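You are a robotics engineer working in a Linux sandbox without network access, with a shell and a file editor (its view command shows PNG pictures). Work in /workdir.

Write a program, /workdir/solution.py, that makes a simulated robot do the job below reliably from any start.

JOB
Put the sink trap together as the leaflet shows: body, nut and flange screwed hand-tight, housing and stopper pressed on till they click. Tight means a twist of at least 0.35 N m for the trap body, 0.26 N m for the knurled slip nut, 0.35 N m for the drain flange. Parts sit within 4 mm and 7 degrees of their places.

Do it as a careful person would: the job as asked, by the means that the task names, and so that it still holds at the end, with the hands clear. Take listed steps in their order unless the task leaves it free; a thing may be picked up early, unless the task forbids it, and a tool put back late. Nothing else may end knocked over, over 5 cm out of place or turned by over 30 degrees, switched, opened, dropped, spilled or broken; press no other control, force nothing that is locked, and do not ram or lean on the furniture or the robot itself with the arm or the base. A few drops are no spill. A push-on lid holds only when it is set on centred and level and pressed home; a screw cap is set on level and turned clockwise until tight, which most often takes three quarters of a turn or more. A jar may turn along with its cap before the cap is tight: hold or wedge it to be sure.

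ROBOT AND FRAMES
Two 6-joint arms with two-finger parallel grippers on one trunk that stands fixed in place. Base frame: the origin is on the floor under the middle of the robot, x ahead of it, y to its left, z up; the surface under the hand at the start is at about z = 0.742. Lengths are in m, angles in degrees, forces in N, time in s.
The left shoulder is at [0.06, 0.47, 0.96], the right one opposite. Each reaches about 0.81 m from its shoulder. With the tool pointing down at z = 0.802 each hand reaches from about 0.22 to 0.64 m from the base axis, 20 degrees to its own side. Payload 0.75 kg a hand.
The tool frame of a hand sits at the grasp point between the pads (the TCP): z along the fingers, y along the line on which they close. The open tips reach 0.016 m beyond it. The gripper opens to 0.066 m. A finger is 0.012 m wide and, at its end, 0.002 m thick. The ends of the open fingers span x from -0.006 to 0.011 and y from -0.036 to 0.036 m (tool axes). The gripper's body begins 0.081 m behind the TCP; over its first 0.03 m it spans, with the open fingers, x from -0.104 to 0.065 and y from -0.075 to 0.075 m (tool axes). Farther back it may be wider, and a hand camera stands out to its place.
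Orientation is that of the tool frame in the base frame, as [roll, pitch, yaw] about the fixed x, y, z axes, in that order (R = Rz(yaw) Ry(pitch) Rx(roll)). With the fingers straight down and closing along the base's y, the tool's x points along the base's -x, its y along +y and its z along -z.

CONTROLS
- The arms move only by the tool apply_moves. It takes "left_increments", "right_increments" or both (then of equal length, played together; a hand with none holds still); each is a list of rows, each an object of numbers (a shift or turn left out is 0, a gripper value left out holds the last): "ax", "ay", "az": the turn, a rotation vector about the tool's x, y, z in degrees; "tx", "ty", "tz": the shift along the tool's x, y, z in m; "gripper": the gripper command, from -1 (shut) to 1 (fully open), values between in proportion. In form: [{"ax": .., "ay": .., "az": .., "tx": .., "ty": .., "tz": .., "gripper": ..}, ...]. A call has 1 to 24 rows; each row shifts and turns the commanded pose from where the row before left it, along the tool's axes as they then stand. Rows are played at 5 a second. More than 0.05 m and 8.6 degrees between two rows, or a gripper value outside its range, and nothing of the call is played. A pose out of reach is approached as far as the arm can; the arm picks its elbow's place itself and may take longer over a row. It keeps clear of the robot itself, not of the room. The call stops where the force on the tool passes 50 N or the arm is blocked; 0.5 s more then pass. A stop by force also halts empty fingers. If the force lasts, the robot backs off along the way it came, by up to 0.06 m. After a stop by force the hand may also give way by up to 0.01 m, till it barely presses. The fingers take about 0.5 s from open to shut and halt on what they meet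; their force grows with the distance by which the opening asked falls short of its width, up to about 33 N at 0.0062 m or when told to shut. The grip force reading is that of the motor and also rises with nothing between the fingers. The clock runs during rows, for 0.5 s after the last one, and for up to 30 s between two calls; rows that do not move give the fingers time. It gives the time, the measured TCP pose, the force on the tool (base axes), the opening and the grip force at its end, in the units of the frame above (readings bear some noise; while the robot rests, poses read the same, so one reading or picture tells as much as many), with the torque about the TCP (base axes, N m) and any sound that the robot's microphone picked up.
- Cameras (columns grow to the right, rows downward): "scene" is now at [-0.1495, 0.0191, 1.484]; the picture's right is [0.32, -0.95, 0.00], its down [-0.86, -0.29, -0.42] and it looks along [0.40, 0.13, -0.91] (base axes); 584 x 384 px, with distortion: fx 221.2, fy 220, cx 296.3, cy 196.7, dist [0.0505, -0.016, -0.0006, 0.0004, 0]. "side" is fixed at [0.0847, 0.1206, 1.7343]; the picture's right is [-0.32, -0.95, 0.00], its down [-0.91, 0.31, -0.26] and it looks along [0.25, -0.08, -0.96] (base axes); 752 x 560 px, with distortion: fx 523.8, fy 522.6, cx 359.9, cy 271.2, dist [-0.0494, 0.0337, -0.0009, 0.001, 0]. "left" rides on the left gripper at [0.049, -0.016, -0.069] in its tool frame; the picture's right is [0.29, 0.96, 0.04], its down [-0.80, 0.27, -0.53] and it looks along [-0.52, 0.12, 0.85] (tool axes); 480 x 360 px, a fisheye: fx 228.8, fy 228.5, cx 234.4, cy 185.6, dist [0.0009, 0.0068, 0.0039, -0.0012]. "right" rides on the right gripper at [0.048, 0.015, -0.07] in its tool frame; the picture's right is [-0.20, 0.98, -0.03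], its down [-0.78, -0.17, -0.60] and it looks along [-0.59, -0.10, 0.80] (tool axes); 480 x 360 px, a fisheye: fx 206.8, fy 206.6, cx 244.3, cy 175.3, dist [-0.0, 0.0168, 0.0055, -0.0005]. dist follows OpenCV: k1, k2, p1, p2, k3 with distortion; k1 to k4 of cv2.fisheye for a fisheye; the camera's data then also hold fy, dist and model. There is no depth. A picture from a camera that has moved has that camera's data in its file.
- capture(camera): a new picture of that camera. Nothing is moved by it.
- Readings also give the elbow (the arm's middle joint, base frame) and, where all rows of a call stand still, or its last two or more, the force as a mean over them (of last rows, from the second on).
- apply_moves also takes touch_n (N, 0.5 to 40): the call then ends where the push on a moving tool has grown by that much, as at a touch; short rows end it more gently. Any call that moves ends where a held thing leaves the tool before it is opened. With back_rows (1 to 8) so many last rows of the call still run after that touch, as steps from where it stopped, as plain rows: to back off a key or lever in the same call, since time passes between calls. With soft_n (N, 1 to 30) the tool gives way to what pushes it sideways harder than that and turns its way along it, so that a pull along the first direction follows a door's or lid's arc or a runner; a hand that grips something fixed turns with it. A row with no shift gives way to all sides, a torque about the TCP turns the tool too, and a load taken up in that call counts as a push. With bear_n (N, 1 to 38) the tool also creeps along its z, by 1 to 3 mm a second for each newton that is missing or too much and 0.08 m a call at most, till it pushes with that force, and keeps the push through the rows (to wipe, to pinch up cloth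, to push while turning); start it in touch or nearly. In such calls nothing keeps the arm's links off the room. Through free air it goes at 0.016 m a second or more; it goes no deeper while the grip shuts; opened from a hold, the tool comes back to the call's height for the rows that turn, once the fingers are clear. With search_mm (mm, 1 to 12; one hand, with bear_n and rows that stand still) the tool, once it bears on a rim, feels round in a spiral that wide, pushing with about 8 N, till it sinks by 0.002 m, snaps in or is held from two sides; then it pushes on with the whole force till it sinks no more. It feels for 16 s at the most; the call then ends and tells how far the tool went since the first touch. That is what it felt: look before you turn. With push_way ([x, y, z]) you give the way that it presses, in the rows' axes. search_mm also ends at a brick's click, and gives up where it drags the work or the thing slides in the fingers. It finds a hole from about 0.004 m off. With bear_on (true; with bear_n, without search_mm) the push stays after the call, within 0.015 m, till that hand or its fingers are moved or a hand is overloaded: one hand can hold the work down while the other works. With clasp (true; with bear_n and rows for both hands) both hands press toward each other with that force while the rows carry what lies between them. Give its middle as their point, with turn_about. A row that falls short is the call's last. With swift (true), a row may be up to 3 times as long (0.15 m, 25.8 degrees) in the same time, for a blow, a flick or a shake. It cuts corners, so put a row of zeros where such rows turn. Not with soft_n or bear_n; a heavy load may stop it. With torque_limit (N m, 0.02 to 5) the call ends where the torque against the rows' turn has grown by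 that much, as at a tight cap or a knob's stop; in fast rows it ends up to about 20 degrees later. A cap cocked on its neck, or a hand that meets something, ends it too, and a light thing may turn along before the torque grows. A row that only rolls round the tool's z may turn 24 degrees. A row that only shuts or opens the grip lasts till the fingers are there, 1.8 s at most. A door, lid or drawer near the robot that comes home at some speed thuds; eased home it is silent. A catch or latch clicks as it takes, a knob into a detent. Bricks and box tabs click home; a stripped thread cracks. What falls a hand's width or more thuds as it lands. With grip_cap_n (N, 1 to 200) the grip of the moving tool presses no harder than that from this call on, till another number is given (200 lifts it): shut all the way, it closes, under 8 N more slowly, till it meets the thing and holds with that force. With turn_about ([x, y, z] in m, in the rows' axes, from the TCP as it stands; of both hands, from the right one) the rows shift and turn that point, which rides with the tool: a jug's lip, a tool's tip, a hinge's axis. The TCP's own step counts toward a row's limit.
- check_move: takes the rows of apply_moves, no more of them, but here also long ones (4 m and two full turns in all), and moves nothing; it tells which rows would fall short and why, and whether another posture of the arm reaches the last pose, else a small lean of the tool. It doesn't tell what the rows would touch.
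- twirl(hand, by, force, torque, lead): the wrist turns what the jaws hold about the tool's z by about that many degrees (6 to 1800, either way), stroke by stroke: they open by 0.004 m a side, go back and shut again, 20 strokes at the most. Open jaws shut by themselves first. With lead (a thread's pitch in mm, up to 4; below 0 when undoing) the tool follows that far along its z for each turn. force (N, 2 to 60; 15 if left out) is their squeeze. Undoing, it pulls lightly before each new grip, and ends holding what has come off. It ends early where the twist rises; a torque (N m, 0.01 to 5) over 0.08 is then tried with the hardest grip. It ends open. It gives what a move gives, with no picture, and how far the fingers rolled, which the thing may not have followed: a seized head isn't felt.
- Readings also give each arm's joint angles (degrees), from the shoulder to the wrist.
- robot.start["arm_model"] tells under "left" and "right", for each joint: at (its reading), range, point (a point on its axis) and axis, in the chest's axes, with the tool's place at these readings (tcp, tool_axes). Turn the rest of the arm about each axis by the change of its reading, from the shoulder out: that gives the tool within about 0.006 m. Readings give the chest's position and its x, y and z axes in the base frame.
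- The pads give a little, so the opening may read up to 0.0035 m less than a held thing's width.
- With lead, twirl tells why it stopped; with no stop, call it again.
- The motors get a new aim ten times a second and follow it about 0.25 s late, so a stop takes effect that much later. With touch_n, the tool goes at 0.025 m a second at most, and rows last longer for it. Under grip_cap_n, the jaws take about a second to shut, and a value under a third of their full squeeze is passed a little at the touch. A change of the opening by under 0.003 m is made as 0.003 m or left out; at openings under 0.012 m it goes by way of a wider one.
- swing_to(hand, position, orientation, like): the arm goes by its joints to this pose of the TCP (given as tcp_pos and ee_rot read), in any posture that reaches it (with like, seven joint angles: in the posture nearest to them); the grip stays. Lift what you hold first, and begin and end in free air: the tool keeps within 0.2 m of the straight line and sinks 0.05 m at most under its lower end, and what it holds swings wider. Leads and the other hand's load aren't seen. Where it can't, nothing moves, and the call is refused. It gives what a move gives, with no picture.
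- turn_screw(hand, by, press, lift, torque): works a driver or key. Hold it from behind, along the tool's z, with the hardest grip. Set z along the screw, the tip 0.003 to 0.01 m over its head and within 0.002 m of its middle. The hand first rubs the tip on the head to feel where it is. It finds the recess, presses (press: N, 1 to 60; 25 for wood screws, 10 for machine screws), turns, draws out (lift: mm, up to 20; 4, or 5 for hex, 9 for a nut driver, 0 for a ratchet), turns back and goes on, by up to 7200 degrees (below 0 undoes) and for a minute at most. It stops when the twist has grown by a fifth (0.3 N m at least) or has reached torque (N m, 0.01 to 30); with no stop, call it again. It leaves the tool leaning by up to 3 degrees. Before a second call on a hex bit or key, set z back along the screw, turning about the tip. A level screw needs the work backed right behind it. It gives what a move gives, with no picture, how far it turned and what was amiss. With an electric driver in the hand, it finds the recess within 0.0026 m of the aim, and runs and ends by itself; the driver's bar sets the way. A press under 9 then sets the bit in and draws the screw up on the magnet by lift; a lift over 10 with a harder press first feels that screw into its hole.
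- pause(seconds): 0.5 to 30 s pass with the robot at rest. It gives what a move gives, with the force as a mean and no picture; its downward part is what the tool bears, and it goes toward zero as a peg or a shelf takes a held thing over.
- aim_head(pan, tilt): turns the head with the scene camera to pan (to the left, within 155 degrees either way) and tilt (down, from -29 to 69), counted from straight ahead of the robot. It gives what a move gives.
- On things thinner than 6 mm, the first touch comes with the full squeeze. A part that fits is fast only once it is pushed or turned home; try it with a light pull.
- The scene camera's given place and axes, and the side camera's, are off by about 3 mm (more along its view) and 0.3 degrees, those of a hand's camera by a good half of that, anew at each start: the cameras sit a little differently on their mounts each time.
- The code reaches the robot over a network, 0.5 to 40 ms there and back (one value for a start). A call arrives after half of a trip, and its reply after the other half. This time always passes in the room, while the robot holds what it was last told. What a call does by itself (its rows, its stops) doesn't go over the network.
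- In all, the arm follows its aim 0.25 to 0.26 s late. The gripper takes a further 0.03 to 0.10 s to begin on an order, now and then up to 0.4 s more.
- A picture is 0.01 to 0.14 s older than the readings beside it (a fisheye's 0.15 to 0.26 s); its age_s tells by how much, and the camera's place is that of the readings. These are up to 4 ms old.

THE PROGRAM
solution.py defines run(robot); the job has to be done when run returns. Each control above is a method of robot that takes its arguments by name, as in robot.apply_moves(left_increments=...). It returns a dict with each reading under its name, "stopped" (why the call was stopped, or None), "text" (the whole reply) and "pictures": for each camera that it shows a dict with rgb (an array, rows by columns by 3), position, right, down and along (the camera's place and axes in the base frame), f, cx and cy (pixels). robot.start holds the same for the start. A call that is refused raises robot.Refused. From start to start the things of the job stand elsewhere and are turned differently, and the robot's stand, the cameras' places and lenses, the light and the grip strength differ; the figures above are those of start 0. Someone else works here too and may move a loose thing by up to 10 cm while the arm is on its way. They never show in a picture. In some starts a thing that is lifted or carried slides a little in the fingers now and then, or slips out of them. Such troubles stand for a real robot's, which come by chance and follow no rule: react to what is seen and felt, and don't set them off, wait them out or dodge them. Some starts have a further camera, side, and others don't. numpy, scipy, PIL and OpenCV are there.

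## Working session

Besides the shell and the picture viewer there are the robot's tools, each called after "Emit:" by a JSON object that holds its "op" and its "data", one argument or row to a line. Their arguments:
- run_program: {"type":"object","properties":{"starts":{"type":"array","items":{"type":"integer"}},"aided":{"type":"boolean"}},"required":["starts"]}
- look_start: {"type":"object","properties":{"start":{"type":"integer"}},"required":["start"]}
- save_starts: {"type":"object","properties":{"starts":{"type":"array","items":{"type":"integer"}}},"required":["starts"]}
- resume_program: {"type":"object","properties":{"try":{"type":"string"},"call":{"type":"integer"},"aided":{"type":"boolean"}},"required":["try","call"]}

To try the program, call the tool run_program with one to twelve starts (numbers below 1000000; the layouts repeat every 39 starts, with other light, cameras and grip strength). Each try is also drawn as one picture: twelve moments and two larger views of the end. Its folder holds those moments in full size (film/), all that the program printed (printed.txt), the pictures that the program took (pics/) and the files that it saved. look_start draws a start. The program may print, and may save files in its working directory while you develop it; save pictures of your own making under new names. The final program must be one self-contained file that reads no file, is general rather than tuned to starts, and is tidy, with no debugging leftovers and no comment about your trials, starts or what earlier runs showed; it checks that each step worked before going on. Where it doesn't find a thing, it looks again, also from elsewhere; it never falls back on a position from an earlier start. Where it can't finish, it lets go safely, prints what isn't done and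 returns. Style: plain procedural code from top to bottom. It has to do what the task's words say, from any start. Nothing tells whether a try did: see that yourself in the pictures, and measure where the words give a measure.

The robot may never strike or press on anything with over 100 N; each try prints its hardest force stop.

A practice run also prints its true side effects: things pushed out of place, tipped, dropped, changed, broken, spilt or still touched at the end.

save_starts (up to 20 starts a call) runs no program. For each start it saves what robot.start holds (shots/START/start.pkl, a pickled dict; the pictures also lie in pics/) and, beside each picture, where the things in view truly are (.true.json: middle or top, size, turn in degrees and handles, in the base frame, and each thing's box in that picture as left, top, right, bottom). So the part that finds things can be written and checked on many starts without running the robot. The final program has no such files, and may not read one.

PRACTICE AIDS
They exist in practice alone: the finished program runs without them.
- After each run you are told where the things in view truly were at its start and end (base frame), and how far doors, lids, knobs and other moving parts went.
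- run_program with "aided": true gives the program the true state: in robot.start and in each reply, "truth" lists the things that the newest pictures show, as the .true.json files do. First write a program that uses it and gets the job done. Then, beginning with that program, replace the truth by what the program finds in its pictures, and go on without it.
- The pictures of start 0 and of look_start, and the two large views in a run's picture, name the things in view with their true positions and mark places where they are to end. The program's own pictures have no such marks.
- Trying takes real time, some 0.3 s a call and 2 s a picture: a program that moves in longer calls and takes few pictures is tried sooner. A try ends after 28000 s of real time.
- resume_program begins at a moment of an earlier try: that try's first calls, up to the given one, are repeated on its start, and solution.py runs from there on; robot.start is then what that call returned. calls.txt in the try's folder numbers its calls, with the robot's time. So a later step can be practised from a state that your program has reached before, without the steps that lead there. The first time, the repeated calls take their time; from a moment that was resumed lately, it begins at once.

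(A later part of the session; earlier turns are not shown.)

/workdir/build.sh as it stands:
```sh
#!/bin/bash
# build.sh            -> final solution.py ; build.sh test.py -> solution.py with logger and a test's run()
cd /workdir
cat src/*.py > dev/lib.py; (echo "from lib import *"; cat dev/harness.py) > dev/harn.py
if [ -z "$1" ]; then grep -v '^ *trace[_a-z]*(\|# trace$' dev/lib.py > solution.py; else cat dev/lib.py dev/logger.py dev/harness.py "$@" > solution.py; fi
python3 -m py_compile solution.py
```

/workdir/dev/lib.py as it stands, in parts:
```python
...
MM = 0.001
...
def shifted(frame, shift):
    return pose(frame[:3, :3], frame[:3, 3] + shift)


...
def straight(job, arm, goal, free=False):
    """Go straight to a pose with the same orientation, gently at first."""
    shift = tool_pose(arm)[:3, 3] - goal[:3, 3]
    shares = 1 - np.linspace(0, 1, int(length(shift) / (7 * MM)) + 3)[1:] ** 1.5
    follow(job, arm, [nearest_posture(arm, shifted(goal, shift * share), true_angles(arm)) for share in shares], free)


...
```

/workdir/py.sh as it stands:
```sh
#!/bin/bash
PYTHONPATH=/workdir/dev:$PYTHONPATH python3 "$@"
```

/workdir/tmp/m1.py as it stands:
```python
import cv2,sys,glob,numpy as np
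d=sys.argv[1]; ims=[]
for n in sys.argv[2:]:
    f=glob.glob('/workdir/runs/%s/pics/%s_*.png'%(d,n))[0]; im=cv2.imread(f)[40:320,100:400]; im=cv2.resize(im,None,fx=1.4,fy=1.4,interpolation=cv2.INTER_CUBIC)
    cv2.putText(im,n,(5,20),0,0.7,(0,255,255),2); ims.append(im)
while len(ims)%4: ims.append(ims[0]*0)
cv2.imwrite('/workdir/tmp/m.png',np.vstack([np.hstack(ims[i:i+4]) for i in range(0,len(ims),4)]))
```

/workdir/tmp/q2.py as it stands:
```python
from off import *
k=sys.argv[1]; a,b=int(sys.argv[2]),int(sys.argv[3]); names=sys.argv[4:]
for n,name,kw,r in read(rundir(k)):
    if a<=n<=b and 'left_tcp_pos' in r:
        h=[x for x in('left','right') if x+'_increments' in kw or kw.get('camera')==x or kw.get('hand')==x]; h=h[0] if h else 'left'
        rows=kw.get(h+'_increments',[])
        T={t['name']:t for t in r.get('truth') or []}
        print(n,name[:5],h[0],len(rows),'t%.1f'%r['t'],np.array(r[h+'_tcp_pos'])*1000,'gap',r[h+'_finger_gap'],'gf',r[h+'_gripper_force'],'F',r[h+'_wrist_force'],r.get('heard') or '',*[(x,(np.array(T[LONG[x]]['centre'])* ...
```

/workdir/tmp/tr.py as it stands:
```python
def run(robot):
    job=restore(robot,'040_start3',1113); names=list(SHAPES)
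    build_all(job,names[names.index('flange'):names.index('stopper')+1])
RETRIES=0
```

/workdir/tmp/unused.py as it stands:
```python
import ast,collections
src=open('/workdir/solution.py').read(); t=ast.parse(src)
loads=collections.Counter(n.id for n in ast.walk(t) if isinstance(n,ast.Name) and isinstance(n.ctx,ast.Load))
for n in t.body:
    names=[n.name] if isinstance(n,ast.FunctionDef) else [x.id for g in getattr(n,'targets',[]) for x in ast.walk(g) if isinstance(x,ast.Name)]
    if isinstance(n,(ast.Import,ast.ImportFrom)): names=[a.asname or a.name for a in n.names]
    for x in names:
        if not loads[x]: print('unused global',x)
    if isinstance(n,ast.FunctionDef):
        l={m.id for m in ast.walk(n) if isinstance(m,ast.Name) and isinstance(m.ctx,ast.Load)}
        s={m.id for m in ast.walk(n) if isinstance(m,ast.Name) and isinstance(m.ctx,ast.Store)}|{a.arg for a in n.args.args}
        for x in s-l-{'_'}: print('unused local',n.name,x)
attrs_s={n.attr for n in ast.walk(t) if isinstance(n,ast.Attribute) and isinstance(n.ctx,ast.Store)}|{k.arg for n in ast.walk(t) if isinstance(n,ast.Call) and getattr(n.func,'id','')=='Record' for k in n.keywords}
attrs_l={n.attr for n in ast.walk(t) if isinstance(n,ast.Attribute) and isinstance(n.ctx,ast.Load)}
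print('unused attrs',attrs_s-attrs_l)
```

```bash
cd /workdir && cat dev/res.sh; grep "take washer\|hooked\|colour" runs/075_start122/trace.txt | cut -c1-110; ./py.sh tmp/q2.py 75_122 376 383 body cup | cut -c1-220; cat > tmp/t8.py <<'E'


_hook_ring=hook_ring
_dropped=[]
def hook_ring(job, arm, entry, yaw):
    if arm.holds.name not in _dropped:
        _dropped.append(arm.holds.name)
        straight(job, arm, shifted(entry, [30*MM,0,-2*MM]))
        return True
    return _hook_ring(job, arm, entry, yaw)
E
```

```text
#!/bin/bash
# res.sh RUN_startK N first [last] : build a program that resumes at checkpoint N with the parts first..last
cd /workdir
cat > tmp/tr.py <<EOT
def run(robot):
    job=restore(robot,'$1',$2); names=list(SHAPES)
    build_all(job,names[names.index('$3'):names.index('${4:-stopper}')+1])
RETRIES=${5:-0}
EOT
./build.sh tmp/tr.py
246 hooked [ 0.37  0.86 -9.52] [-0.88 -0.47 -0.00] | z 55.8 gap 1.9 F [-3.00  5.50  0.90] Mz 0.02 
668 ===== take washer left 30.0 92.51 -61.84 1.78 | z 347.5 gap 45.0 F [ 0.70  0.30 -0.70] Mz -0.06 
708 hooked [ 2.65  0.42 -8.20] [-0.88 -0.47 -0.00] | z 144.5 gap 2.2 F [ 0.00 -1.80  2.10] Mz 0.04 
750 colour 0.57 0.49 | z 173.0 gap 66.0 F [ 2.10  3.10 -0.30] Mz -0.03 
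1157 hooked [ 1.31 -0.45 -8.54] [-0.75  0.66  0.00] | z 171.6 gap 5.3 F [-0.80  0.90  0.90] Mz 0.04 
1186 colour 0.69 0.66 | z 197.1 gap 66.0 F [ 1.00  1.50 -1.00] Mz -0.01 
376 apply r 1 t488.4 [ 368.90 -114.20  849.10] gap 0.0527 gf 0.0 F [0.8, 0.3, 0.8]  ('body', [360, -117, 808], 0, 120.0) ('cup', [368, -112, 761], 0, -52.0)
377 apply r 1 t489.1 [ 368.60 -114.50  847.00] gap 0.0527 gf 0.1 F [0.7, 0.1, 1.1]  ('body', [360, -117, 808], 0, 120.0) ('cup', [368, -112, 761], 0, -52.0)
378 apply r 1 t489.9 [ 368.70 -114.50  844.30] gap 0.0527 gf 0.1 F [-0.2, 0.0, 0.9]  ('body', [360, -117, 808], 0, 120.0) ('cup', [368, -112, 761], 0, -52.0)
379 apply r 1 t490.6 [ 369.00 -114.00  843.30] gap 0.0527 gf 0.1 F [0.5, -0.9, 1.9]  ('body', [360, -117, 808], 0, 120.0) ('cup', [368, -112, 761], 0, -52.0)
380 apply r 1 t491.3 [ 367.30 -115.10  839.10] gap 0.0527 gf 0.0 F [-1.4, -2.2, 0.2]  ('body', [360, -117, 808], 0, 120.0) ('cup', [368, -112, 761], 0, -52.0)
381 apply r 1 t493.4 [ 367.30 -113.50  840.90] gap 0.0369 gf 32.5 F [0.6, 1.6, 2.4]  ('body', [359, -115, 808], 0, 119.0) ('cup', [368, -110, 761], 0, -53.0)
383 apply l 1 t494.3 [  431.20   503.40  1085.90] gap 0.0248 gf 0.0 F [0.8, 0.7, 0.2]  ('body', [359, -115, 808], 0, 119.0) ('cup', [368, -110, 761], 0, -53.0)
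```

```bash
cd /workdir && dev/res.sh 075_start122 668 washer seal 3 && ./build.sh tmp/tr.py tmp/t8.py && tail -5 solution.py
```

```text
    if arm.holds.name not in _dropped:
        _dropped.append(arm.holds.name)
        straight(job, arm, shifted(entry, [30*MM,0,-2*MM]))
        return True
    return _hook_ring(job, arm, entry, yaw)
```

Emit:
{"op": "resume_program", "data": {
  "try": "075_start122",
  "call": 668,
  "aided": true
}}

```text
start 122: the program ran to its end; ended at 1974 s after 812 calls; force stops 0; side effects: none; picture: runs/076_start122/film.png
truly, at the start (base frame, m): trap cup middle [0.473, -0.094, 0.761], turned -72.0 degrees; hair strainer middle [0.36, -0.012, 0.763], turned -67.0 degrees; black gasket middle [0.399, 0.25, 0.745], turned -98.0 degrees; inlet pipe middle [0.563, 0.1, 0.772], turned 41.0 degrees; blue slip washer middle [0.389, 0.168, 0.746], turned -112.0 degrees; red basin seal middle [0.386, 0.094, 0.747], turned 92.0 degrees; trap body middle [0.46, -0.261, 0.763], turned 32.0 degrees; knurled slip nut middle [0.265, -0.219, 0.743], turned -146.0 degrees; brass drain housing middle [0.54, -0.257, 0.755], turned 100.0 degrees; drain flange middle [0.334, -0.208, 0.746], turned -24.0 degrees; pop-up stopper middle [0.483, -0.393, 0.743], turned 84.0 degrees; plumbing board middle [0.435, -0.032, 0.737], turned -96.0 degrees; sink trap leaflet middle [0.748, -0.153, 0.863], turned -105.0 degrees; coral towel middle [0.564, -0.584, 0.752], its own corners [[0.536, -0.467, 0.736], [0.486, -0.57, 0.737], [0.453, -0.687, 0.738], [0.565, -0.49, 0.773]], 29% lying open
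truly, at the end (base frame, m): trap cup middle [0.375, -0.105, 0.761], turned -112.0 degrees; hair strainer middle [0.375, -0.104, 0.77], turned -157.0 degrees; black gasket middle [0.375, -0.106, 0.776], turned 23.0 degrees; inlet pipe middle [0.375, -0.105, 0.836], turned -22.0 degrees; blue slip washer middle [0.375, -0.105, 0.834], turned -84.0 degrees; red basin seal middle [0.375, -0.105, 0.894], turned 34.0 degrees; trap body middle [0.374, -0.095, 0.804], turned 4.0 degrees; knurled slip nut middle [0.375, -0.105, 0.832], turned 45.0 degrees; brass drain housing middle [0.375, -0.105, 0.877], turned 111.0 degrees; drain flange middle [0.335, -0.208, 0.746], turned -24.0 degrees; pop-up stopper middle [0.483, -0.393, 0.743], turned 84.0 degrees; plumbing board middle [0.435, -0.032, 0.737], turned -96.0 degrees; sink trap leaflet middle [0.748, -0.153, 0.863], turned -105.0 degrees
washer: the washer's seat is bare
   at call 755
washer done at 1245 s checkpoint 886
nut done at 1602 s checkpoint 1207
housing done at 1682 s checkpoint 1280
seal: the right arm was stopped: stopped in row 1 (right hand): the held thing left the tool; the commanded pose is now the measured one
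   at call 1358
seal done at 1974 s checkpoint 1480
```

```bash
cd /workdir && ./build.sh && python3 tmp/unused.py; awk 'length>120' solution.py | wc -l; wc -l solution.py; grep -c -i -E 'trace|truth|pickle|open\(' solution.py; cp solution.py tmp/final_077.py; rm -rf tmp/src_077; cp -r src tmp/src_077; df -h /workdir | tail -1
```

```text
unused global run
unused attrs set()
0
2115 solution.py
0
/dev/vda        252G   11G   71G  14% /
```

Emit:
{"op": "run_program", "data": {
  "starts": [161,129,130,131,132,133]
}}

```text
start 161: the program ran to its end; ended at 1929 s after 1506 calls; force stops 0; side effects: none; picture: runs/077_start161/film.png
truly, at the start (base frame, m): trap cup middle [0.473, -0.094, 0.761], turned -72.0 degrees; hair strainer middle [0.36, -0.013, 0.763], turned -67.0 degrees; black gasket middle [0.399, 0.25, 0.745], turned -99.0 degrees; inlet pipe middle [0.563, 0.1, 0.772], turned 41.0 degrees; blue slip washer middle [0.389, 0.167, 0.746], turned -112.0 degrees; red basin seal middle [0.386, 0.094, 0.747], turned 92.0 degrees; trap body middle [0.46, -0.261, 0.763], turned 32.0 degrees; knurled slip nut middle [0.265, -0.219, 0.743], turned -146.0 degrees; brass drain housing middle [0.54, -0.257, 0.755], turned 100.0 degrees; drain flange middle [0.334, -0.208, 0.746], turned -24.0 degrees; pop-up stopper middle [0.483, -0.393, 0.743], turned 84.0 degrees; plumbing board middle [0.435, -0.032, 0.737], turned -96.0 degrees; sink trap leaflet middle [0.747, -0.153, 0.863], turned -105.0 degrees
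truly, at the end (base frame, m): trap cup middle [0.379, -0.127, 0.761], turned 79.0 degrees; black gasket middle [0.38, -0.127, 0.776], turned -131.0 degrees; inlet pipe middle [0.379, -0.126, 0.836], turned -94.0 degrees; blue slip washer middle [0.379, -0.127, 0.834], turned 32.0 degrees; red basin seal middle [0.379, -0.127, 0.894], turned 83.0 degrees; trap body middle [0.384, -0.135, 0.804], turned -150.0 degrees; knurled slip nut middle [0.379, -0.127, 0.832], turned 28.0 degrees; brass drain housing middle [0.379, -0.126, 0.877], turned 104.0 degrees; drain flange middle [0.379, -0.126, 0.894], turned -113.0 degrees; pop-up stopper middle [0.379, -0.126, 0.901], turned 166.0 degrees; coral towel middle [0.564, -0.584, 0.752], its own corners [[0.536, -0.468, 0.736], [0.486, -0.571, 0.737], [0.453, -0.687, 0.738], [0.565, -0.49, 0.773]], 29% lying open
flange: the flange doesn't show where it was
The trap is put together.

start 129: the program ran to its end; ended at 2079 s after 1620 calls; force stops 0; side effects: none; picture: runs/077_start129/film.png
truly, at the start (base frame, m): trap cup middle [0.463, -0.059, 0.771], turned 96.0 degrees; hair strainer middle [0.611, 0.069, 0.773], turned 6.0 degrees; black gasket middle [0.469, 0.254, 0.755], turned -88.0 degrees; inlet pipe middle [0.616, 0.018, 0.782], turned -67.0 degrees; blue slip washer middle [0.47, 0.17, 0.757], turned 90.0 degrees; red basin seal middle [0.454, 0.086, 0.757], turned -92.0 degrees; trap body middle [0.614, -0.137, 0.773], turned 12.0 degrees; knurled slip nut middle [0.39, -0.076, 0.755], turned 68.0 degrees; brass drain housing middle [0.385, -0.199, 0.765], turned -145.0 degrees; drain flange middle [0.489, -0.142, 0.756], turned -159.0 degrees; pop-up stopper middle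 [0.561, -0.299, 0.759], turned 79.0 degrees; plumbing board middle [0.515, -0.035, 0.747], turned -96.0 degrees
truly, at the end (base frame, m): trap cup middle [0.421, -0.142, 0.771], turned 79.0 degrees; hair strainer middle [0.422, -0.143, 0.78], turned -29.0 degrees; black gasket middle [0.421, -0.142, 0.785], turned -38.0 degrees; inlet pipe middle [0.421, -0.141, 0.844], turned -113.0 degrees; blue slip washer middle [0.421, -0.142, 0.842], turned 122.0 degrees; red basin seal middle [0.422, -0.142, 0.9], turned -90.0 degrees; trap body middle [0.424, -0.151, 0.813], turned -162.0 degrees; knurled slip nut middle [0.421, -0.142, 0.84], turned -5.0 degrees; brass drain housing middle [0.421, -0.141, 0.884], turned -158.0 degrees; drain flange middle [0.421, -0.141, 0.9], turned -60.0 degrees; pop-up stopper middle [0.421, -0.141, 0.908], turned 103.0 degrees; coral towel middle [0.651, -0.585, 0.762], its own corners [[0.621, -0.469, 0.747], [0.572, -0.573, 0.747], [0.541, -0.689, 0.748], [0.651, -0.491, 0.783]], 29% lying open
body: the body doesn't show where it was
The trap is put together.

start 130: the program ran to its end; ended at 1993 s after 1646 calls; force stops 0; side effects: none; picture: runs/077_start130/film.png
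truly, at the start (base frame, m): trap cup middle [0.52, -0.06, 0.777], turned -99.0 degrees; hair strainer middle [0.398, 0.061, 0.779], turned -26.0 degrees; black gasket middle [0.395, 0.319, 0.76], turned -99.0 degrees; inlet pipe middle [0.588, 0.293, 0.789], turned -47.0 degrees; blue slip washer middle [0.389, 0.229, 0.761], turned 71.0 degrees; red basin seal middle [0.401, 0.141, 0.762], turned 96.0 degrees; trap body middle [0.583, -0.046, 0.779], turned -179.0 degrees; knurled slip nut middle [0.443, -0.067, 0.759], turned 154.0 degrees; brass drain housing middle [0.408, -0.241, 0.77], turned 156.0 degrees; drain flange middle [0.335, -0.152, 0.761], turned 175.0 degrees; pop-up stopper middle [0.323, 0.019, 0.764], turned 169.0 degrees; plumbing board middle [0.45, 0.027, 0.751], turned -93.0 degrees
truly, at the end (base frame, m): trap cup middle [0.358, -0.065, 0.777], turned -79.0 degrees; hair strainer middle [0.359, -0.066, 0.787], turned -44.0 degrees; black gasket middle [0.358, -0.065, 0.793], turned 78.0 degrees; inlet pipe middle [0.358, -0.065, 0.857], turned -112.0 degrees; blue slip washer middle [0.357, -0.065, 0.854], turned -126.0 degrees; red basin seal middle [0.357, -0.065, 0.918], turned -59.0 degrees; trap body middle [0.348, -0.061, 0.823], turned 66.0 degrees; knurled slip nut middle [0.358, -0.065, 0.853], turned -144.0 degrees; brass drain housing middle [0.358, -0.065, 0.901], turned 165.0 degrees; drain flange middle [0.358, -0.065, 0.918], turned -91.0 degrees; pop-up stopper middle [0.358, -0.065, 0.927], turned -112.0 degrees; coral towel middle [0.625, -0.515, 0.766], its own corners [[0.587, -0.402, 0.75], [0.546, -0.509, 0.751], [0.524, -0.627, 0.752], [0.618, -0.421, 0.787]], 29% lying open
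The trap is put together.

start 131: the program ran to its end; ended at 2065 s after 1652 calls; force stops 0; side effects: none; picture: runs/077_start131/film.png
truly, at the start (base frame, m): trap cup middle [0.595, 0.117, 0.777], turned -171.0 degrees; hair strainer middle [0.364, 0.324, 0.779], turned 9.0 degrees; black gasket middle [0.421, 0.443, 0.762], turned -68.0 degrees; inlet pipe middle [0.502, 0.076, 0.788], turned 76.0 degrees; blue slip washer middle [0.423, 0.353, 0.763], turned 100.0 degrees; red basin seal middle [0.434, 0.274, 0.764], turned -89.0 degrees; trap body middle [0.388, 0.158, 0.779], turned 90.0 degrees; knurled slip nut middle [0.59, 0.017, 0.761], turned 56.0 degrees; brass drain housing middle [0.632, -0.086, 0.771], turned 44.0 degrees; drain flange middle [0.423, 0.027, 0.762], turned -91.0 degrees; pop-up stopper middle [0.44, -0.18, 0.765], turned -119.0 degrees; plumbing board middle [0.506, 0.151, 0.753], turned -86.0 degrees
truly, at the end (base frame, m): trap cup middle [0.419, -0.067, 0.777], turned 55.0 degrees; hair strainer middle [0.419, -0.066, 0.787], turned 16.0 degrees; black gasket middle [0.418, -0.068, 0.792], turned -105.0 degrees; inlet pipe middle [0.419, -0.067, 0.852], turned 67.0 degrees; blue slip washer middle [0.419, -0.067, 0.849], turned 150.0 degrees; red basin seal middle [0.418, -0.067, 0.909], turned 96.0 degrees; trap body middle [0.424, -0.076, 0.82], turned -148.0 degrees; knurled slip nut middle [0.419, -0.067, 0.848], turned 12.0 degrees; brass drain housing middle [0.419, -0.067, 0.893], turned 135.0 degrees; drain flange middle [0.419, -0.067, 0.909], turned -15.0 degrees; pop-up stopper middle [0.419, -0.067, 0.917], turned 147.0 degrees; coral towel middle [0.727, -0.371, 0.768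], its own corners [[0.68, -0.261, 0.752], [0.648, -0.371, 0.753], [0.635, -0.491, 0.754], [0.713, -0.278, 0.789]], 29% lying open
The trap is put together.

start 132: the program ran to its end; ended at 2126 s after 1669 calls; force stops 0; side effects: none; picture: runs/077_start132/film.png
truly, at the start (base frame, m): trap cup middle [0.439, 0.06, 0.781], turned 40.0 degrees; hair strainer middle [0.5, 0.092, 0.783], turned -117.0 degrees; black gasket middle [0.374, 0.274, 0.762], turned -86.0 degrees; inlet pipe middle [0.311, 0.137, 0.793], turned -28.0 degrees; blue slip washer middle [0.371, 0.196, 0.764], turned 98.0 degrees; red basin seal middle [0.367, 0.112, 0.764], turned 88.0 degrees; trap body middle [0.527, -0.007, 0.783], turned -160.0 degrees; knurled slip nut middle [0.556, -0.195, 0.763], turned -154.0 degrees; brass drain housing middle [0.37, -0.099, 0.774], turned 128.0 degrees; drain flange middle [0.344, -0.192, 0.764], turned -88.0 degrees; pop-up stopper middle [0.25, -0.226, 0.766], turned -92.0 degrees; plumbing board middle [0.428, -0.009, 0.754], turned -92.0 degrees; sink trap leaflet middle [0.761, 0.058, 0.88], turned -98.0 degrees
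truly, at the end (base frame, m): trap cup middle [0.344, 0.023, 0.781], turned 67.0 degrees; hair strainer middle [0.344, 0.022, 0.791], turned -143.0 degrees; black gasket middle [0.345, 0.023, 0.797], turned -109.0 degrees; inlet pipe middle [0.345, 0.023, 0.865], turned -31.0 degrees; blue slip washer middle [0.345, 0.023, 0.862], turned 133.0 degrees; red basin seal middle [0.345, 0.023, 0.929], turned 94.0 degrees; trap body middle [0.34, 0.033, 0.829], turned 24.0 degrees; knurled slip nut middle [0.344, 0.023, 0.86], turned 54.0 degrees; brass drain housing middle [0.345, 0.023, 0.911], turned 76.0 degrees; drain flange middle [0.345, 0.023, 0.929], turned -36.0 degrees; pop-up stopper middle [0.345, 0.023, 0.937], turned 138.0 degrees; coral towel middle [0.594, -0.551, 0.769], its own corners [[0.558, -0.436, 0.753], [0.515, -0.543, 0.754], [0.491, -0.661, 0.755], [0.589, -0.457, 0.79]], 29% lying open
The trap is put together.

start 133: the program ran to its end; ended at 2001 s after 1636 calls; force stops 0; side effects: none; picture: runs/077_start133/film.png
truly, at the start (base frame, m): trap cup middle [0.511, 0.063, 0.769], turned -79.0 degrees; hair strainer middle [0.283, 0.273, 0.771], turned 46.0 degrees; black gasket middle [0.352, 0.353, 0.75], turned 120.0 degrees; inlet pipe middle [0.517, 0.138, 0.781], turned 147.0 degrees; blue slip washer middle [0.351, 0.264, 0.752], turned -108.0 degrees; red basin seal middle [0.373, 0.198, 0.752], turned 110.0 degrees; trap body middle [0.298, 0.051, 0.771], turned 100.0 degrees; knurled slip nut middle [0.308, -0.013, 0.751], turned 20.0 degrees; brass drain housing middle [0.501, -0.159, 0.762], turned -29.0 degrees; drain flange middle [0.405, 0.0, 0.752], turned -109.0 degrees; pop-up stopper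 middle [0.527, -0.026, 0.756], turned -135.0 degrees; plumbing board middle [0.436, 0.075, 0.742], turned -86.0 degrees
truly, at the end (base frame, m): trap cup middle [0.385, 0.106, 0.769], turned 1.0 degrees; hair strainer middle [0.385, 0.107, 0.78], turned 13.0 degrees; black gasket middle [0.385, 0.106, 0.786], turned 114.0 degrees; inlet pipe middle [0.385, 0.106, 0.854], turned 90.0 degrees; blue slip washer middle [0.385, 0.106, 0.851], turned -148.0 degrees; red basin seal middle [0.385, 0.107, 0.919], turned 90.0 degrees; trap body middle [0.395, 0.103, 0.818], turned -106.0 degrees; knurled slip nut middle [0.385, 0.106, 0.849], turned -135.0 degrees; brass drain housing middle [0.385, 0.106, 0.9], turned -45.0 degrees; drain flange middle [0.385, 0.106, 0.919], turned -21.0 degrees; pop-up stopper middle [0.385, 0.106, 0.927], turned -136.0 degrees; coral towel middle [0.661, -0.445, 0.757], its own corners [[0.613, -0.335, 0.741], [0.582, -0.446, 0.742], [0.571, -0.566, 0.743], [0.646, -0.352, 0.778]], 29% lying open
housing: the housing doesn't show where it was
The trap is put together.
```

```bash
cd /workdir && L=$(ls runs/077_start161/pics/*.png | sed 's/.*\///;s/_.*//' | sort -n | awk '$1>215 && $1<375' | tail -8 | tr '\n' ' '); echo $L; python3 tmp/m1.py 077_start161 $L
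```

```text
299 334 336 340 359 361 363 373
```

View /workdir/tmp/m.png

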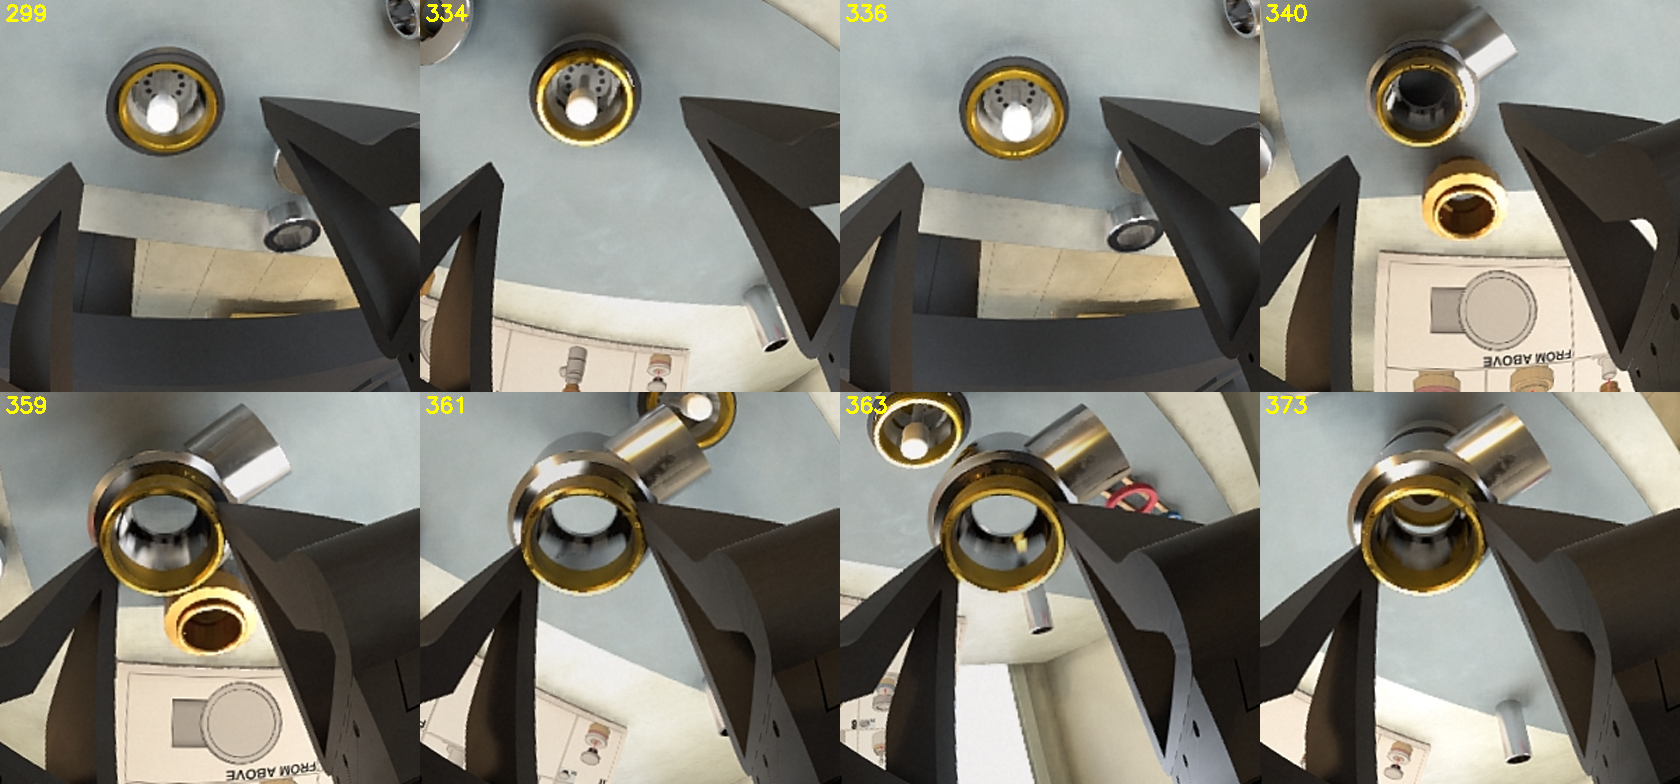

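Emit:
{"op": "run_program", "data": {
  "starts": [118,120,123,125,136,139]
}}

```text
start 118: the program ran to its end; ended at 2268 s after 1694 calls; force stops 0; side effects: none; picture: runs/078_start118/film.png
truly, at the start (base frame, m): trap cup middle [0.413, -0.04, 0.769], turned 99.0 degrees; hair strainer middle [0.474, 0.26, 0.771], turned -78.0 degrees; black gasket middle [0.392, 0.308, 0.753], turned -85.0 degrees; inlet pipe middle [0.456, 0.088, 0.78], turned -97.0 degrees; blue slip washer middle [0.395, 0.222, 0.755], turned 83.0 degrees; red basin seal middle [0.394, 0.13, 0.755], turned 81.0 degrees; trap body middle [0.53, -0.157, 0.771], turned 175.0 degrees; knurled slip nut middle [0.412, -0.152, 0.753], turned 96.0 degrees; brass drain housing middle [0.351, -0.307, 0.763], turned -160.0 degrees; drain flange middle [0.577, -0.009, 0.755], turned -96.0 degrees; pop-up stopper middle [0.564, -0.265, 0.757], turned 59.0 degrees; plumbing board middle [0.459, 0.007, 0.746], turned -90.0 degrees
truly, at the end (base frame, m): trap cup middle [0.385, -0.059, 0.769], turned 97.0 degrees; hair strainer middle [0.384, -0.059, 0.779], turned 5.0 degrees; black gasket middle [0.386, -0.058, 0.784], turned 91.0 degrees; inlet pipe middle [0.385, -0.059, 0.844], turned -58.0 degrees; blue slip washer middle [0.385, -0.059, 0.841], turned -113.0 degrees; red basin seal middle [0.385, -0.059, 0.901], turned -57.0 degrees; trap body middle [0.385, -0.049, 0.812], turned 0.0 degrees; knurled slip nut middle [0.385, -0.059, 0.84], turned -177.0 degrees; brass drain housing middle [0.385, -0.059, 0.885], turned -139.0 degrees; drain flange middle [0.385, -0.059, 0.901], turned 86.0 degrees; pop-up stopper middle [0.385, -0.059, 0.908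], turned 87.0 degrees; coral towel middle [0.645, -0.528, 0.761], its own corners [[0.605, -0.415, 0.745], [0.566, -0.523, 0.746], [0.546, -0.642, 0.747], [0.637, -0.434, 0.782]], 29% lying open
body: the right arm was stopped: stopped in row 11 (right hand): the held thing left the tool; the commanded pose is now the measured one
The trap is put together.

start 120: the program ran to its end; ended at 1912 s after 1611 calls; force stops 0; side effects: none; picture: runs/078_start120/film.png
truly, at the start (base frame, m): trap cup middle [0.469, 0.057, 0.768], turned 173.0 degrees; hair strainer middle [0.421, -0.045, 0.77], turned -40.0 degrees; black gasket middle [0.376, 0.32, 0.753], turned -92.0 degrees; inlet pipe middle [0.556, 0.24, 0.779], turned 4.0 degrees; blue slip washer middle [0.373, 0.232, 0.754], turned 101.0 degrees; red basin seal middle [0.38, 0.151, 0.754], turned -94.0 degrees; trap body middle [0.533, -0.061, 0.77], turned -4.0 degrees; knurled slip nut middle [0.577, 0.015, 0.752], turned 119.0 degrees; brass drain housing middle [0.316, 0.072, 0.762], turned 29.0 degrees; drain flange middle [0.285, -0.064, 0.747], turned 36.0 degrees; pop-up stopper middle [0.445, -0.314, 0.75], turned 37.0 degrees; plumbing board middle [0.443, 0.036, 0.744], turned -90.0 degrees
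truly, at the end (base frame, m): trap cup middle [0.409, 0.076, 0.768], turned 38.0 degrees; hair strainer middle [0.409, 0.076, 0.777], turned -179.0 degrees; black gasket middle [0.409, 0.076, 0.782], turned 114.0 degrees; inlet pipe middle [0.409, 0.076, 0.842], turned -75.0 degrees; blue slip washer middle [0.409, 0.076, 0.84], turned 98.0 degrees; red basin seal middle [0.409, 0.076, 0.899], turned -128.0 degrees; trap body middle [0.403, 0.068, 0.81], turned 141.0 degrees; knurled slip nut middle [0.409, 0.076, 0.838], turned -28.0 degrees; brass drain housing middle [0.409, 0.076, 0.883], turned -49.0 degrees; drain flange middle [0.409, 0.076, 0.899], turned -6.0 degrees; pop-up stopper middle [0.409, 0.076, 0.907], turned -79.0 degrees; coral towel middle [0.633, -0.498, 0.759], its own corners [[0.593, -0.385, 0.743], [0.554, -0.493, 0.744], [0.535, -0.612, 0.745], [0.624, -0.404, 0.78]], 29% lying open
The trap is put together.

start 123: the program ran to its end; ended at 2228 s after 1763 calls; force stops 1, the hardest at 50 N; side effects: none; picture: runs/078_start123/film.png
truly, at the start (base frame, m): trap cup middle [0.478, 0.03, 0.78], turned 74.0 degrees; hair strainer middle [0.361, 0.115, 0.782], turned 56.0 degrees; black gasket middle [0.421, 0.276, 0.764], turned -110.0 degrees; inlet pipe middle [0.383, -0.044, 0.791], turned -99.0 degrees; blue slip washer middle [0.42, 0.196, 0.766], turned 104.0 degrees; red basin seal middle [0.429, 0.114, 0.766], turned 109.0 degrees; trap body middle [0.604, -0.106, 0.782], turned -165.0 degrees; knurled slip nut middle [0.626, 0.07, 0.764], turned -98.0 degrees; brass drain housing middle [0.368, 0.034, 0.774], turned 138.0 degrees; drain flange middle [0.367, -0.168, 0.765], turned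 -171.0 degrees; pop-up stopper middle [0.416, -0.381, 0.762], turned 32.0 degrees; plumbing board middle [0.492, 0.001, 0.756], turned -89.0 degrees
truly, at the end (base frame, m): trap cup middle [0.434, -0.114, 0.78], turned -133.0 degrees; hair strainer middle [0.433, -0.114, 0.789], turned 125.0 degrees; black gasket middle [0.435, -0.114, 0.794], turned 179.0 degrees; inlet pipe middle [0.434, -0.114, 0.854], turned 7.0 degrees; blue slip washer middle [0.434, -0.114, 0.852], turned 42.0 degrees; red basin seal middle [0.434, -0.114, 0.911], turned -30.0 degrees; trap body middle [0.443, -0.109, 0.822], turned -61.0 degrees; knurled slip nut middle [0.434, -0.114, 0.85], turned 82.0 degrees; brass drain housing middle [0.434, -0.114, 0.895], turned 105.0 degrees; drain flange middle [0.434, -0.114, 0.911], turned -142.0 degrees; pop-up stopper middle [0.434, -0.114, 0.918], turned -178.0 degrees; coral towel middle [0.674, -0.529, 0.771], its own corners [[0.633, -0.416, 0.755], [0.595, -0.524, 0.756], [0.577, -0.644, 0.757], [0.664, -0.435, 0.792]], 29% lying open
washer: the left arm was stopped: stopped in row 1 (left hand): the force on the tool passed its limit at 50 N (the readings are from after the stop); the commanded pose is now the measured one
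The trap is put together.

start 125: the program ran to its end; ended at 2229 s after 1815 calls; force stops 0; side effects: none; picture: runs/078_start125/film.png
truly, at the start (base frame, m): trap cup middle [0.364, 0.025, 0.766], turned -126.0 degrees; hair strainer middle [0.499, -0.007, 0.768], turned -85.0 degrees; black gasket middle [0.386, 0.293, 0.747], turned 72.0 degrees; inlet pipe middle [0.448, 0.115, 0.779], turned 81.0 degrees; blue slip washer middle [0.379, 0.207, 0.749], turned 104.0 degrees; red basin seal middle [0.378, 0.122, 0.75], turned 87.0 degrees; trap body middle [0.54, -0.11, 0.768], turned -159.0 degrees; knurled slip nut middle [0.3, -0.148, 0.748], turned 178.0 degrees; brass drain housing middle [0.548, -0.266, 0.759], turned 67.0 degrees; drain flange middle [0.377, -0.077, 0.75], turned 38.0 degrees; pop-up stopper middle [0.292, -0.247, 0.753], turned 22.0 degrees; plumbing board middle [0.44, -0.001, 0.739], turned -93.0 degrees
truly, at the end (base frame, m): trap cup middle [0.358, 0.039, 0.766], turned -153.0 degrees; hair strainer middle [0.358, 0.038, 0.777], turned -99.0 degrees; black gasket middle [0.359, 0.039, 0.783], turned 45.0 degrees; inlet pipe middle [0.359, 0.039, 0.851], turned 123.0 degrees; blue slip washer middle [0.358, 0.038, 0.848], turned 127.0 degrees; red basin seal middle [0.359, 0.039, 0.916], turned 77.0 degrees; trap body middle [0.362, 0.049, 0.815], turned -21.0 degrees; knurled slip nut middle [0.358, 0.039, 0.846], turned 137.0 degrees; brass drain housing middle [0.359, 0.039, 0.898], turned 105.0 degrees; drain flange middle [0.359, 0.039, 0.916], turned 101.0 degrees; pop-up stopper middle [0.359, 0.039, 0.925], turned -156.0 degrees; coral towel middle [0.6, -0.545, 0.754], its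 own corners [[0.566, -0.43, 0.738], [0.522, -0.535, 0.739], [0.495, -0.653, 0.74], [0.596, -0.451, 0.775]], 29% lying open
body: the left arm was stopped: stopped in row 14 (left hand): the held thing left the tool; the commanded pose is now the measured one
The trap is put together.

start 136: the program ran to its end; ended at 1807 s after 1472 calls; force stops 0; side effects: none; picture: runs/078_start136/film.png
truly, at the start (base frame, m): trap cup middle [0.531, 0.097, 0.774], turned 62.0 degrees; hair strainer middle [0.508, 0.293, 0.776], turned -22.0 degrees; black gasket middle [0.41, 0.316, 0.757], turned -84.0 degrees; inlet pipe middle [0.385, 0.055, 0.785], turned -159.0 degrees; blue slip washer middle [0.405, 0.231, 0.759], turned -97.0 degrees; red basin seal middle [0.409, 0.146, 0.759], turned 81.0 degrees; trap body middle [0.332, -0.042, 0.776], turned 69.0 degrees; knurled slip nut middle [0.321, -0.163, 0.757], turned 102.0 degrees; brass drain housing middle [0.553, -0.191, 0.767], turned -169.0 degrees; drain flange middle [0.445, -0.169, 0.758], turned -106.0 degrees; pop-up stopper middle [0.446, -0.253, 0.761], turned -4.0 degrees; plumbing board middle [0.472, 0.029, 0.749], turned -91.0 degrees
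truly, at the end (base frame, m): trap cup middle [0.421, -0.082, 0.774], turned 125.0 degrees; hair strainer middle [0.422, -0.082, 0.784], turned 114.0 degrees; black gasket middle [0.42, -0.082, 0.789], turned 177.0 degrees; inlet pipe middle [0.421, -0.082, 0.852], turned -131.0 degrees; blue slip washer middle [0.421, -0.082, 0.849], turned 133.0 degrees; red basin seal middle [0.421, -0.082, 0.912], turned -70.0 degrees; trap body middle [0.422, -0.072, 0.819], turned -8.0 degrees; knurled slip nut middle [0.421, -0.082, 0.848], turned -13.0 degrees; brass drain housing middle [0.421, -0.082, 0.895], turned -151.0 degrees; drain flange middle [0.421, -0.082, 0.912], turned 2.0 degrees; pop-up stopper middle [0.421, -0.082, 0.92], turned -1.0 degrees; coral towel middle [0.649, -0.511, 0.763], its own corners [[0.61, -0.398, 0.748], [0.57, -0.505, 0.748], [0.548, -0.624, 0.749], [0.641, -0.417, 0.784]], 29% lying open
The trap is put together.

start 139: the program ran to its end; ended at 2003 s after 1564 calls; force stops 0; side effects: none; picture: runs/078_start139/film.png
truly, at the start (base frame, m): trap cup middle [0.404, 0.019, 0.782], turned 116.0 degrees; hair strainer middle [0.484, 0.093, 0.784], turned -124.0 degrees; black gasket middle [0.42, 0.279, 0.764], turned 114.0 degrees; inlet pipe middle [0.573, 0.08, 0.794], turned 111.0 degrees; blue slip washer middle [0.417, 0.195, 0.766], turned 107.0 degrees; red basin seal middle [0.415, 0.118, 0.766], turned 5.0 degrees; trap body middle [0.57, -0.163, 0.784], turned -34.0 degrees; knurled slip nut middle [0.597, -0.013, 0.764], turned 164.0 degrees; brass drain housing middle [0.511, -0.288, 0.775], turned 41.0 degrees; drain flange middle [0.484, -0.163, 0.766], turned -25.0 degrees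; pop-up stopper middle [0.346, -0.056, 0.769], turned -164.0 degrees; plumbing board middle [0.463, -0.008, 0.756], turned -94.0 degrees
truly, at the end (base frame, m): trap cup middle [0.411, -0.116, 0.782], turned 18.0 degrees; hair strainer middle [0.412, -0.115, 0.792], turned 118.0 degrees; black gasket middle [0.411, -0.115, 0.798], turned -160.0 degrees; inlet pipe middle [0.411, -0.115, 0.863], turned 68.0 degrees; blue slip washer middle [0.411, -0.115, 0.861], turned -74.0 degrees; red basin seal middle [0.411, -0.116, 0.926], turned 16.0 degrees; trap body middle [0.408, -0.126, 0.829], turned 160.0 degrees; knurled slip nut middle [0.411, -0.116, 0.859], turned 89.0 degrees; brass drain housing middle [0.411, -0.115, 0.908], turned 66.0 degrees; drain flange middle [0.411, -0.115, 0.926], turned 120.0 degrees; pop-up stopper middle [0.411, -0.115, 0.934], turned -69.0 degrees; coral towel middle [0.612, -0.554, 0.771], its own corners [[0.58, -0.438, 0.755], [0.533, -0.543, 0.756], [0.504, -0.66, 0.757], [0.61, -0.46, 0.792]], 29% lying open
flange: the flange doesn't show where it was
The trap is put together.
```

```bash
cd /workdir; grep -n -i -v -E '^[0-9]+ [0-9.]+ s (apply_moves|capture|swing_to)$' runs/078_start123/calls.txt | head -5; awk '$2>760 && $2<1130 && ($4!="apply_moves"){printf "%s:%s:%s ",$1,$2,substr($4,1,2)}' runs/078_start123/calls.txt; echo; ls runs/078_start123/pics/*.png | sed 's/.*\///;s/.png//' | sort -n | awk -F_ '$1>600 && $1<830{printf "%s%s ",$1,substr($2,1,1)}'; cat src/20_arm.py | sed -n 95,208p
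```

```text
619:779.8:ca 621:781.9:ca 625:790.2:sw 650:817.9:ca 652:820.1:ca 694:869.3:ca 696:871.5:ca 698:877.0:sw 702:888.1:ca 723:904.9:ca 726:912.5:ca 728:915.7:ca 738:925.4:ca 756:941.6:ca 758:943.8:ca 764:965.3:ca 782:988.0:sw 785:991.0:sw 788:996.4:ca 790:999.7:ca 792:1003.1:ca 794:1006.1:ca 796:1009.7:ca 798:1014.3:ca 800:1018.1:ca 802:1021.3:ca 804:1026.5:ca 806:1031.9:ca 811:1047.3:ca 813:1050.7:ca 815:1054.1:ca 817:1057.1:ca 819:1060.7:ca 821:1065.1:ca 823:1068.9:ca 825:1072.0:ca 827:1077.3:ca 829:1081.9:ca 835:1125.2:ca 
602r 604r 635r 637r 665r 667r 697l 699l 743r 745r 751r 772r 775r 778r 788r 806r 808r 815l 

def take_readings(job, reply):
    """Keep what a reply tells. The tool's position sharpens the coarser joint readings."""
    job.reply = reply  # trace
    job.heard += str(reply.get("heard") or "")
    for arm in job.arms:
        q = np.delete(reply[arm.name + "_joint angles"], 2) * DEG * arm.sign
        tool, told = chain(arm, q)[0], read_pose(reply, arm.name)
        weight = np.repeat([15.0, 1.0], 3)
        miss = np.r_[told[:3, 3] - tool[:3, 3], turn_vector(told[:3, :3] @ tool[:3, :3].T)] * weight
        slope = jacobian(arm, q, tool[:3, 3]) * weight[:, None]
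        arm.read = q + np.linalg.solve(slope.T @ slope + np.eye(6), slope.T @ miss)
        arm.gap = reply[arm.name + "_finger_gap"]
        arm.force = np.array(reply.get(arm.name + "_mean force", reply[arm.name + "_wrist_force"]))
        arm.moment = np.array(reply[arm.name + "_moment"])
    return reply


def friction(arm, q):
    """How far a motor's aim gets ahead before the joint moves."""
    return (np.array([0.12, 0, 0.3, 0.1, 0.12, 0.2]) + levers(arm, q) * [0, 1.3, 0, 0, 0, 0]) * DEG + arm.play


def lead(arm, q):
    """How far the motors' aim must lie beyond the true angles q, against sag and friction."""
    sag = levers(arm, q) * [0, 1.8, 1.8, 0, 1.0, 0] * DEG
    return arm.side * friction(arm, q) - sag + arm.bias - joint_errors(arm, q) @ arm.errors[:9]


def rows_between(arm, first, last):
    """Rows that take the commanded pose from one set of motor aims to the next. The shoulder can lift
    an outstretched arm only slowly."""
    step = inverse(chain(arm, first)[0]) @ chain(arm, last)[0]
    spin = turn_vector(step[:3, :3]) / DEG
    lift = np.interp(levers(arm, first)[1], (0.5, 0.72), (6, 1)) * DEG
    if length(step[:3, 3]) > 0.048 or length(spin) > 8.5 or first[1] - last[1] > lift:
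        middle = (first + last) / 2
        return rows_between(arm, first, middle) + rows_between(arm, middle, last)
    return [dict(zip(("tx", "ty", "tz", "ax", "ay", "az"), np.r_[step[:3, 3], spin].tolist()))]


def learn_lag(arm, goal):
    """Adapt the sag and friction figures to where a free move has ended."""
    miss = np.clip(goal - true_angles(arm), -DEG, DEG) * (abs(arm.side) > 0.99)
    arm.bias += 0.4 * miss
    arm.play = np.clip(arm.play + 0.15 * miss * arm.side, -0.1 * DEG * np.array([1, 4, 3, 1, 1, 1]), 0.6 * DEG)


def play(job, arm, rows):
    """Play rows. A stop leaves the motors' aim where the arm has got to."""
    for k in range(0, len(rows), 24):
        reply = take_readings(job, job.robot.apply_moves(**{arm.name + "_increments": rows[k:k + 24]}))
        if reply["stopped"] or "out of reach" in reply["text"]:
            arm.aim = arm.read
            raise RuntimeError("the %s arm was stopped: %s" % (arm.name, reply["stopped"] or "out of reach"))


def drive(job, arm, aims, rest=0):
    """Take the motors through a list of aims."""
    rows = [row for one, two in zip([arm.aim] + aims, aims) for row in rows_between(arm, one, two)]
    play(job, arm, rows + [{"tz": 0.0}] * rest)
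    arm.aim = aims[-1]


def roll(job, arm, angle, pace):
    """Turn the hand about its own axis, by at most pace a row."""
    count = int(abs(angle) / pace) + 1
    play(job, arm, [{"az": float(angle / DEG / count)}] * count)
    arm.aim = arm.aim + angle * np.eye(6)[5]


def follow(job, arm, path, free=True):
    """Run through true joint angles, one a row."""
    aims, before = [], true_angles(arm)
    for q in path:
        arm.side = np.clip(arm.side + (q - before) / (0.08 * DEG), -1, 1)
        aims.append(q + lead(arm, q))
        before = q
    drive(job, arm, aims, rest=1)
    if free:
        learn_lag(arm, before)


def creep(job, arm, point, ahead, aside):
    """Move a point that rides on the tool ahead, and aside as far as neither shoulder nor elbow has to turn
    back. The commanded orientation stays as it is, since small turns are carried out in jerks."""
    q = true_angles(arm)
    slope = jacobian(arm, q, point)
    if abs(aside @ unit(slope[:3, 0])) > 0.15 * MM:
        side = np.sign(aside @ slope[:3, 0])
        aside = aside + 0.8 * (side - arm.side[0]) * friction(arm, q)[0] * slope[:3, 0]
        arm.side[0] = side
    along, across = np.linalg.solve(slope, np.c_[np.r_[ahead, 0, 0, 0], np.r_[aside, 0, 0, 0]]).T
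    across[[1, 2, 4]] /= max(1, *(-across * arm.side / np.maximum(along * arm.side, 1e-9))[1:3])
    aim = solve(arm, shifted(chain(arm, arm.aim)[0], slope[:3] @ (along + across)), arm.aim, margin=False)
    if aim is None:
        raise RuntimeError("the %s arm is at the end of its reach" % arm.name)
    drive(job, arm, [aim])


def swing(job, arm, q):
    """Go to joint angles by the robot's own joint move; this also makes the motors' aim known."""
    arm.side = np.clip(arm.side + (q - true_angles(arm)) / (0.08 * DEG), -1, 1)
    aim = q + lead(arm, q)
    tool = chain(arm, aim)[0]
    take_readings(job, job.robot.swing_to(
        hand=arm.name, position=tool[:3, 3].tolist(), like=np.insert(aim * arm.sign / DEG, 2, 0).tolist(),
        orientation=Rotation.from_matrix(tool[:3, :3]).as_euler("xyz", degrees=True).tolist()))
    arm.aim = aim


def set_fingers(job, arm, gap):
    play(job, arm, [{"gripper": float(np.clip(2 * gap / OPEN - 1, -1, 1))}])
```

```bash
cd /workdir && python3 - <<'E'
import glob
d='runs/078_start123'
caps=[l.split() for l in open(d+'/calls.txt') if 'capture' in l]
files=sorted(int(f.split('/')[-1].split('_')[0]) for f in glob.glob(d+'/pics/*.png') if '/000_' not in f)
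sel=[(c[0],f) for c,f in zip(caps,files) if 750<int(c[0])<786 or 830<int(c[0])<900]
print(sel)
open('tmp/sel','w').write(' '.join(str(f) for _,f in sel[:8]))
E
python3 tmp/m1.py 078_start123 $(cat tmp/sel); sed -n 759,786p runs/078_start123/calls.txt | awk '{printf "%s:%s ",$1,$2}'
```

```text
[('756', 806), ('758', 808), ('764', 815), ('835', 888), ('849', 903), ('852', 906), ('854', 908), ('871', 925), ('875', 929), ('877', 931), ('894', 949)]
759:950.9 760:955.2 761:956.2 762:961.6 763:965.3 764:965.3 765:966.3 766:967.6 767:968.3 768:969.0 769:969.8 770:970.5 771:971.2 772:971.9 773:972.6 774:973.4 775:974.1 776:974.8 777:975.6 778:976.4 779:978.1 780:983.5 781:987.2 782:988.0 783:988.7 784:990.2 785:991.0 786:991.9 
```

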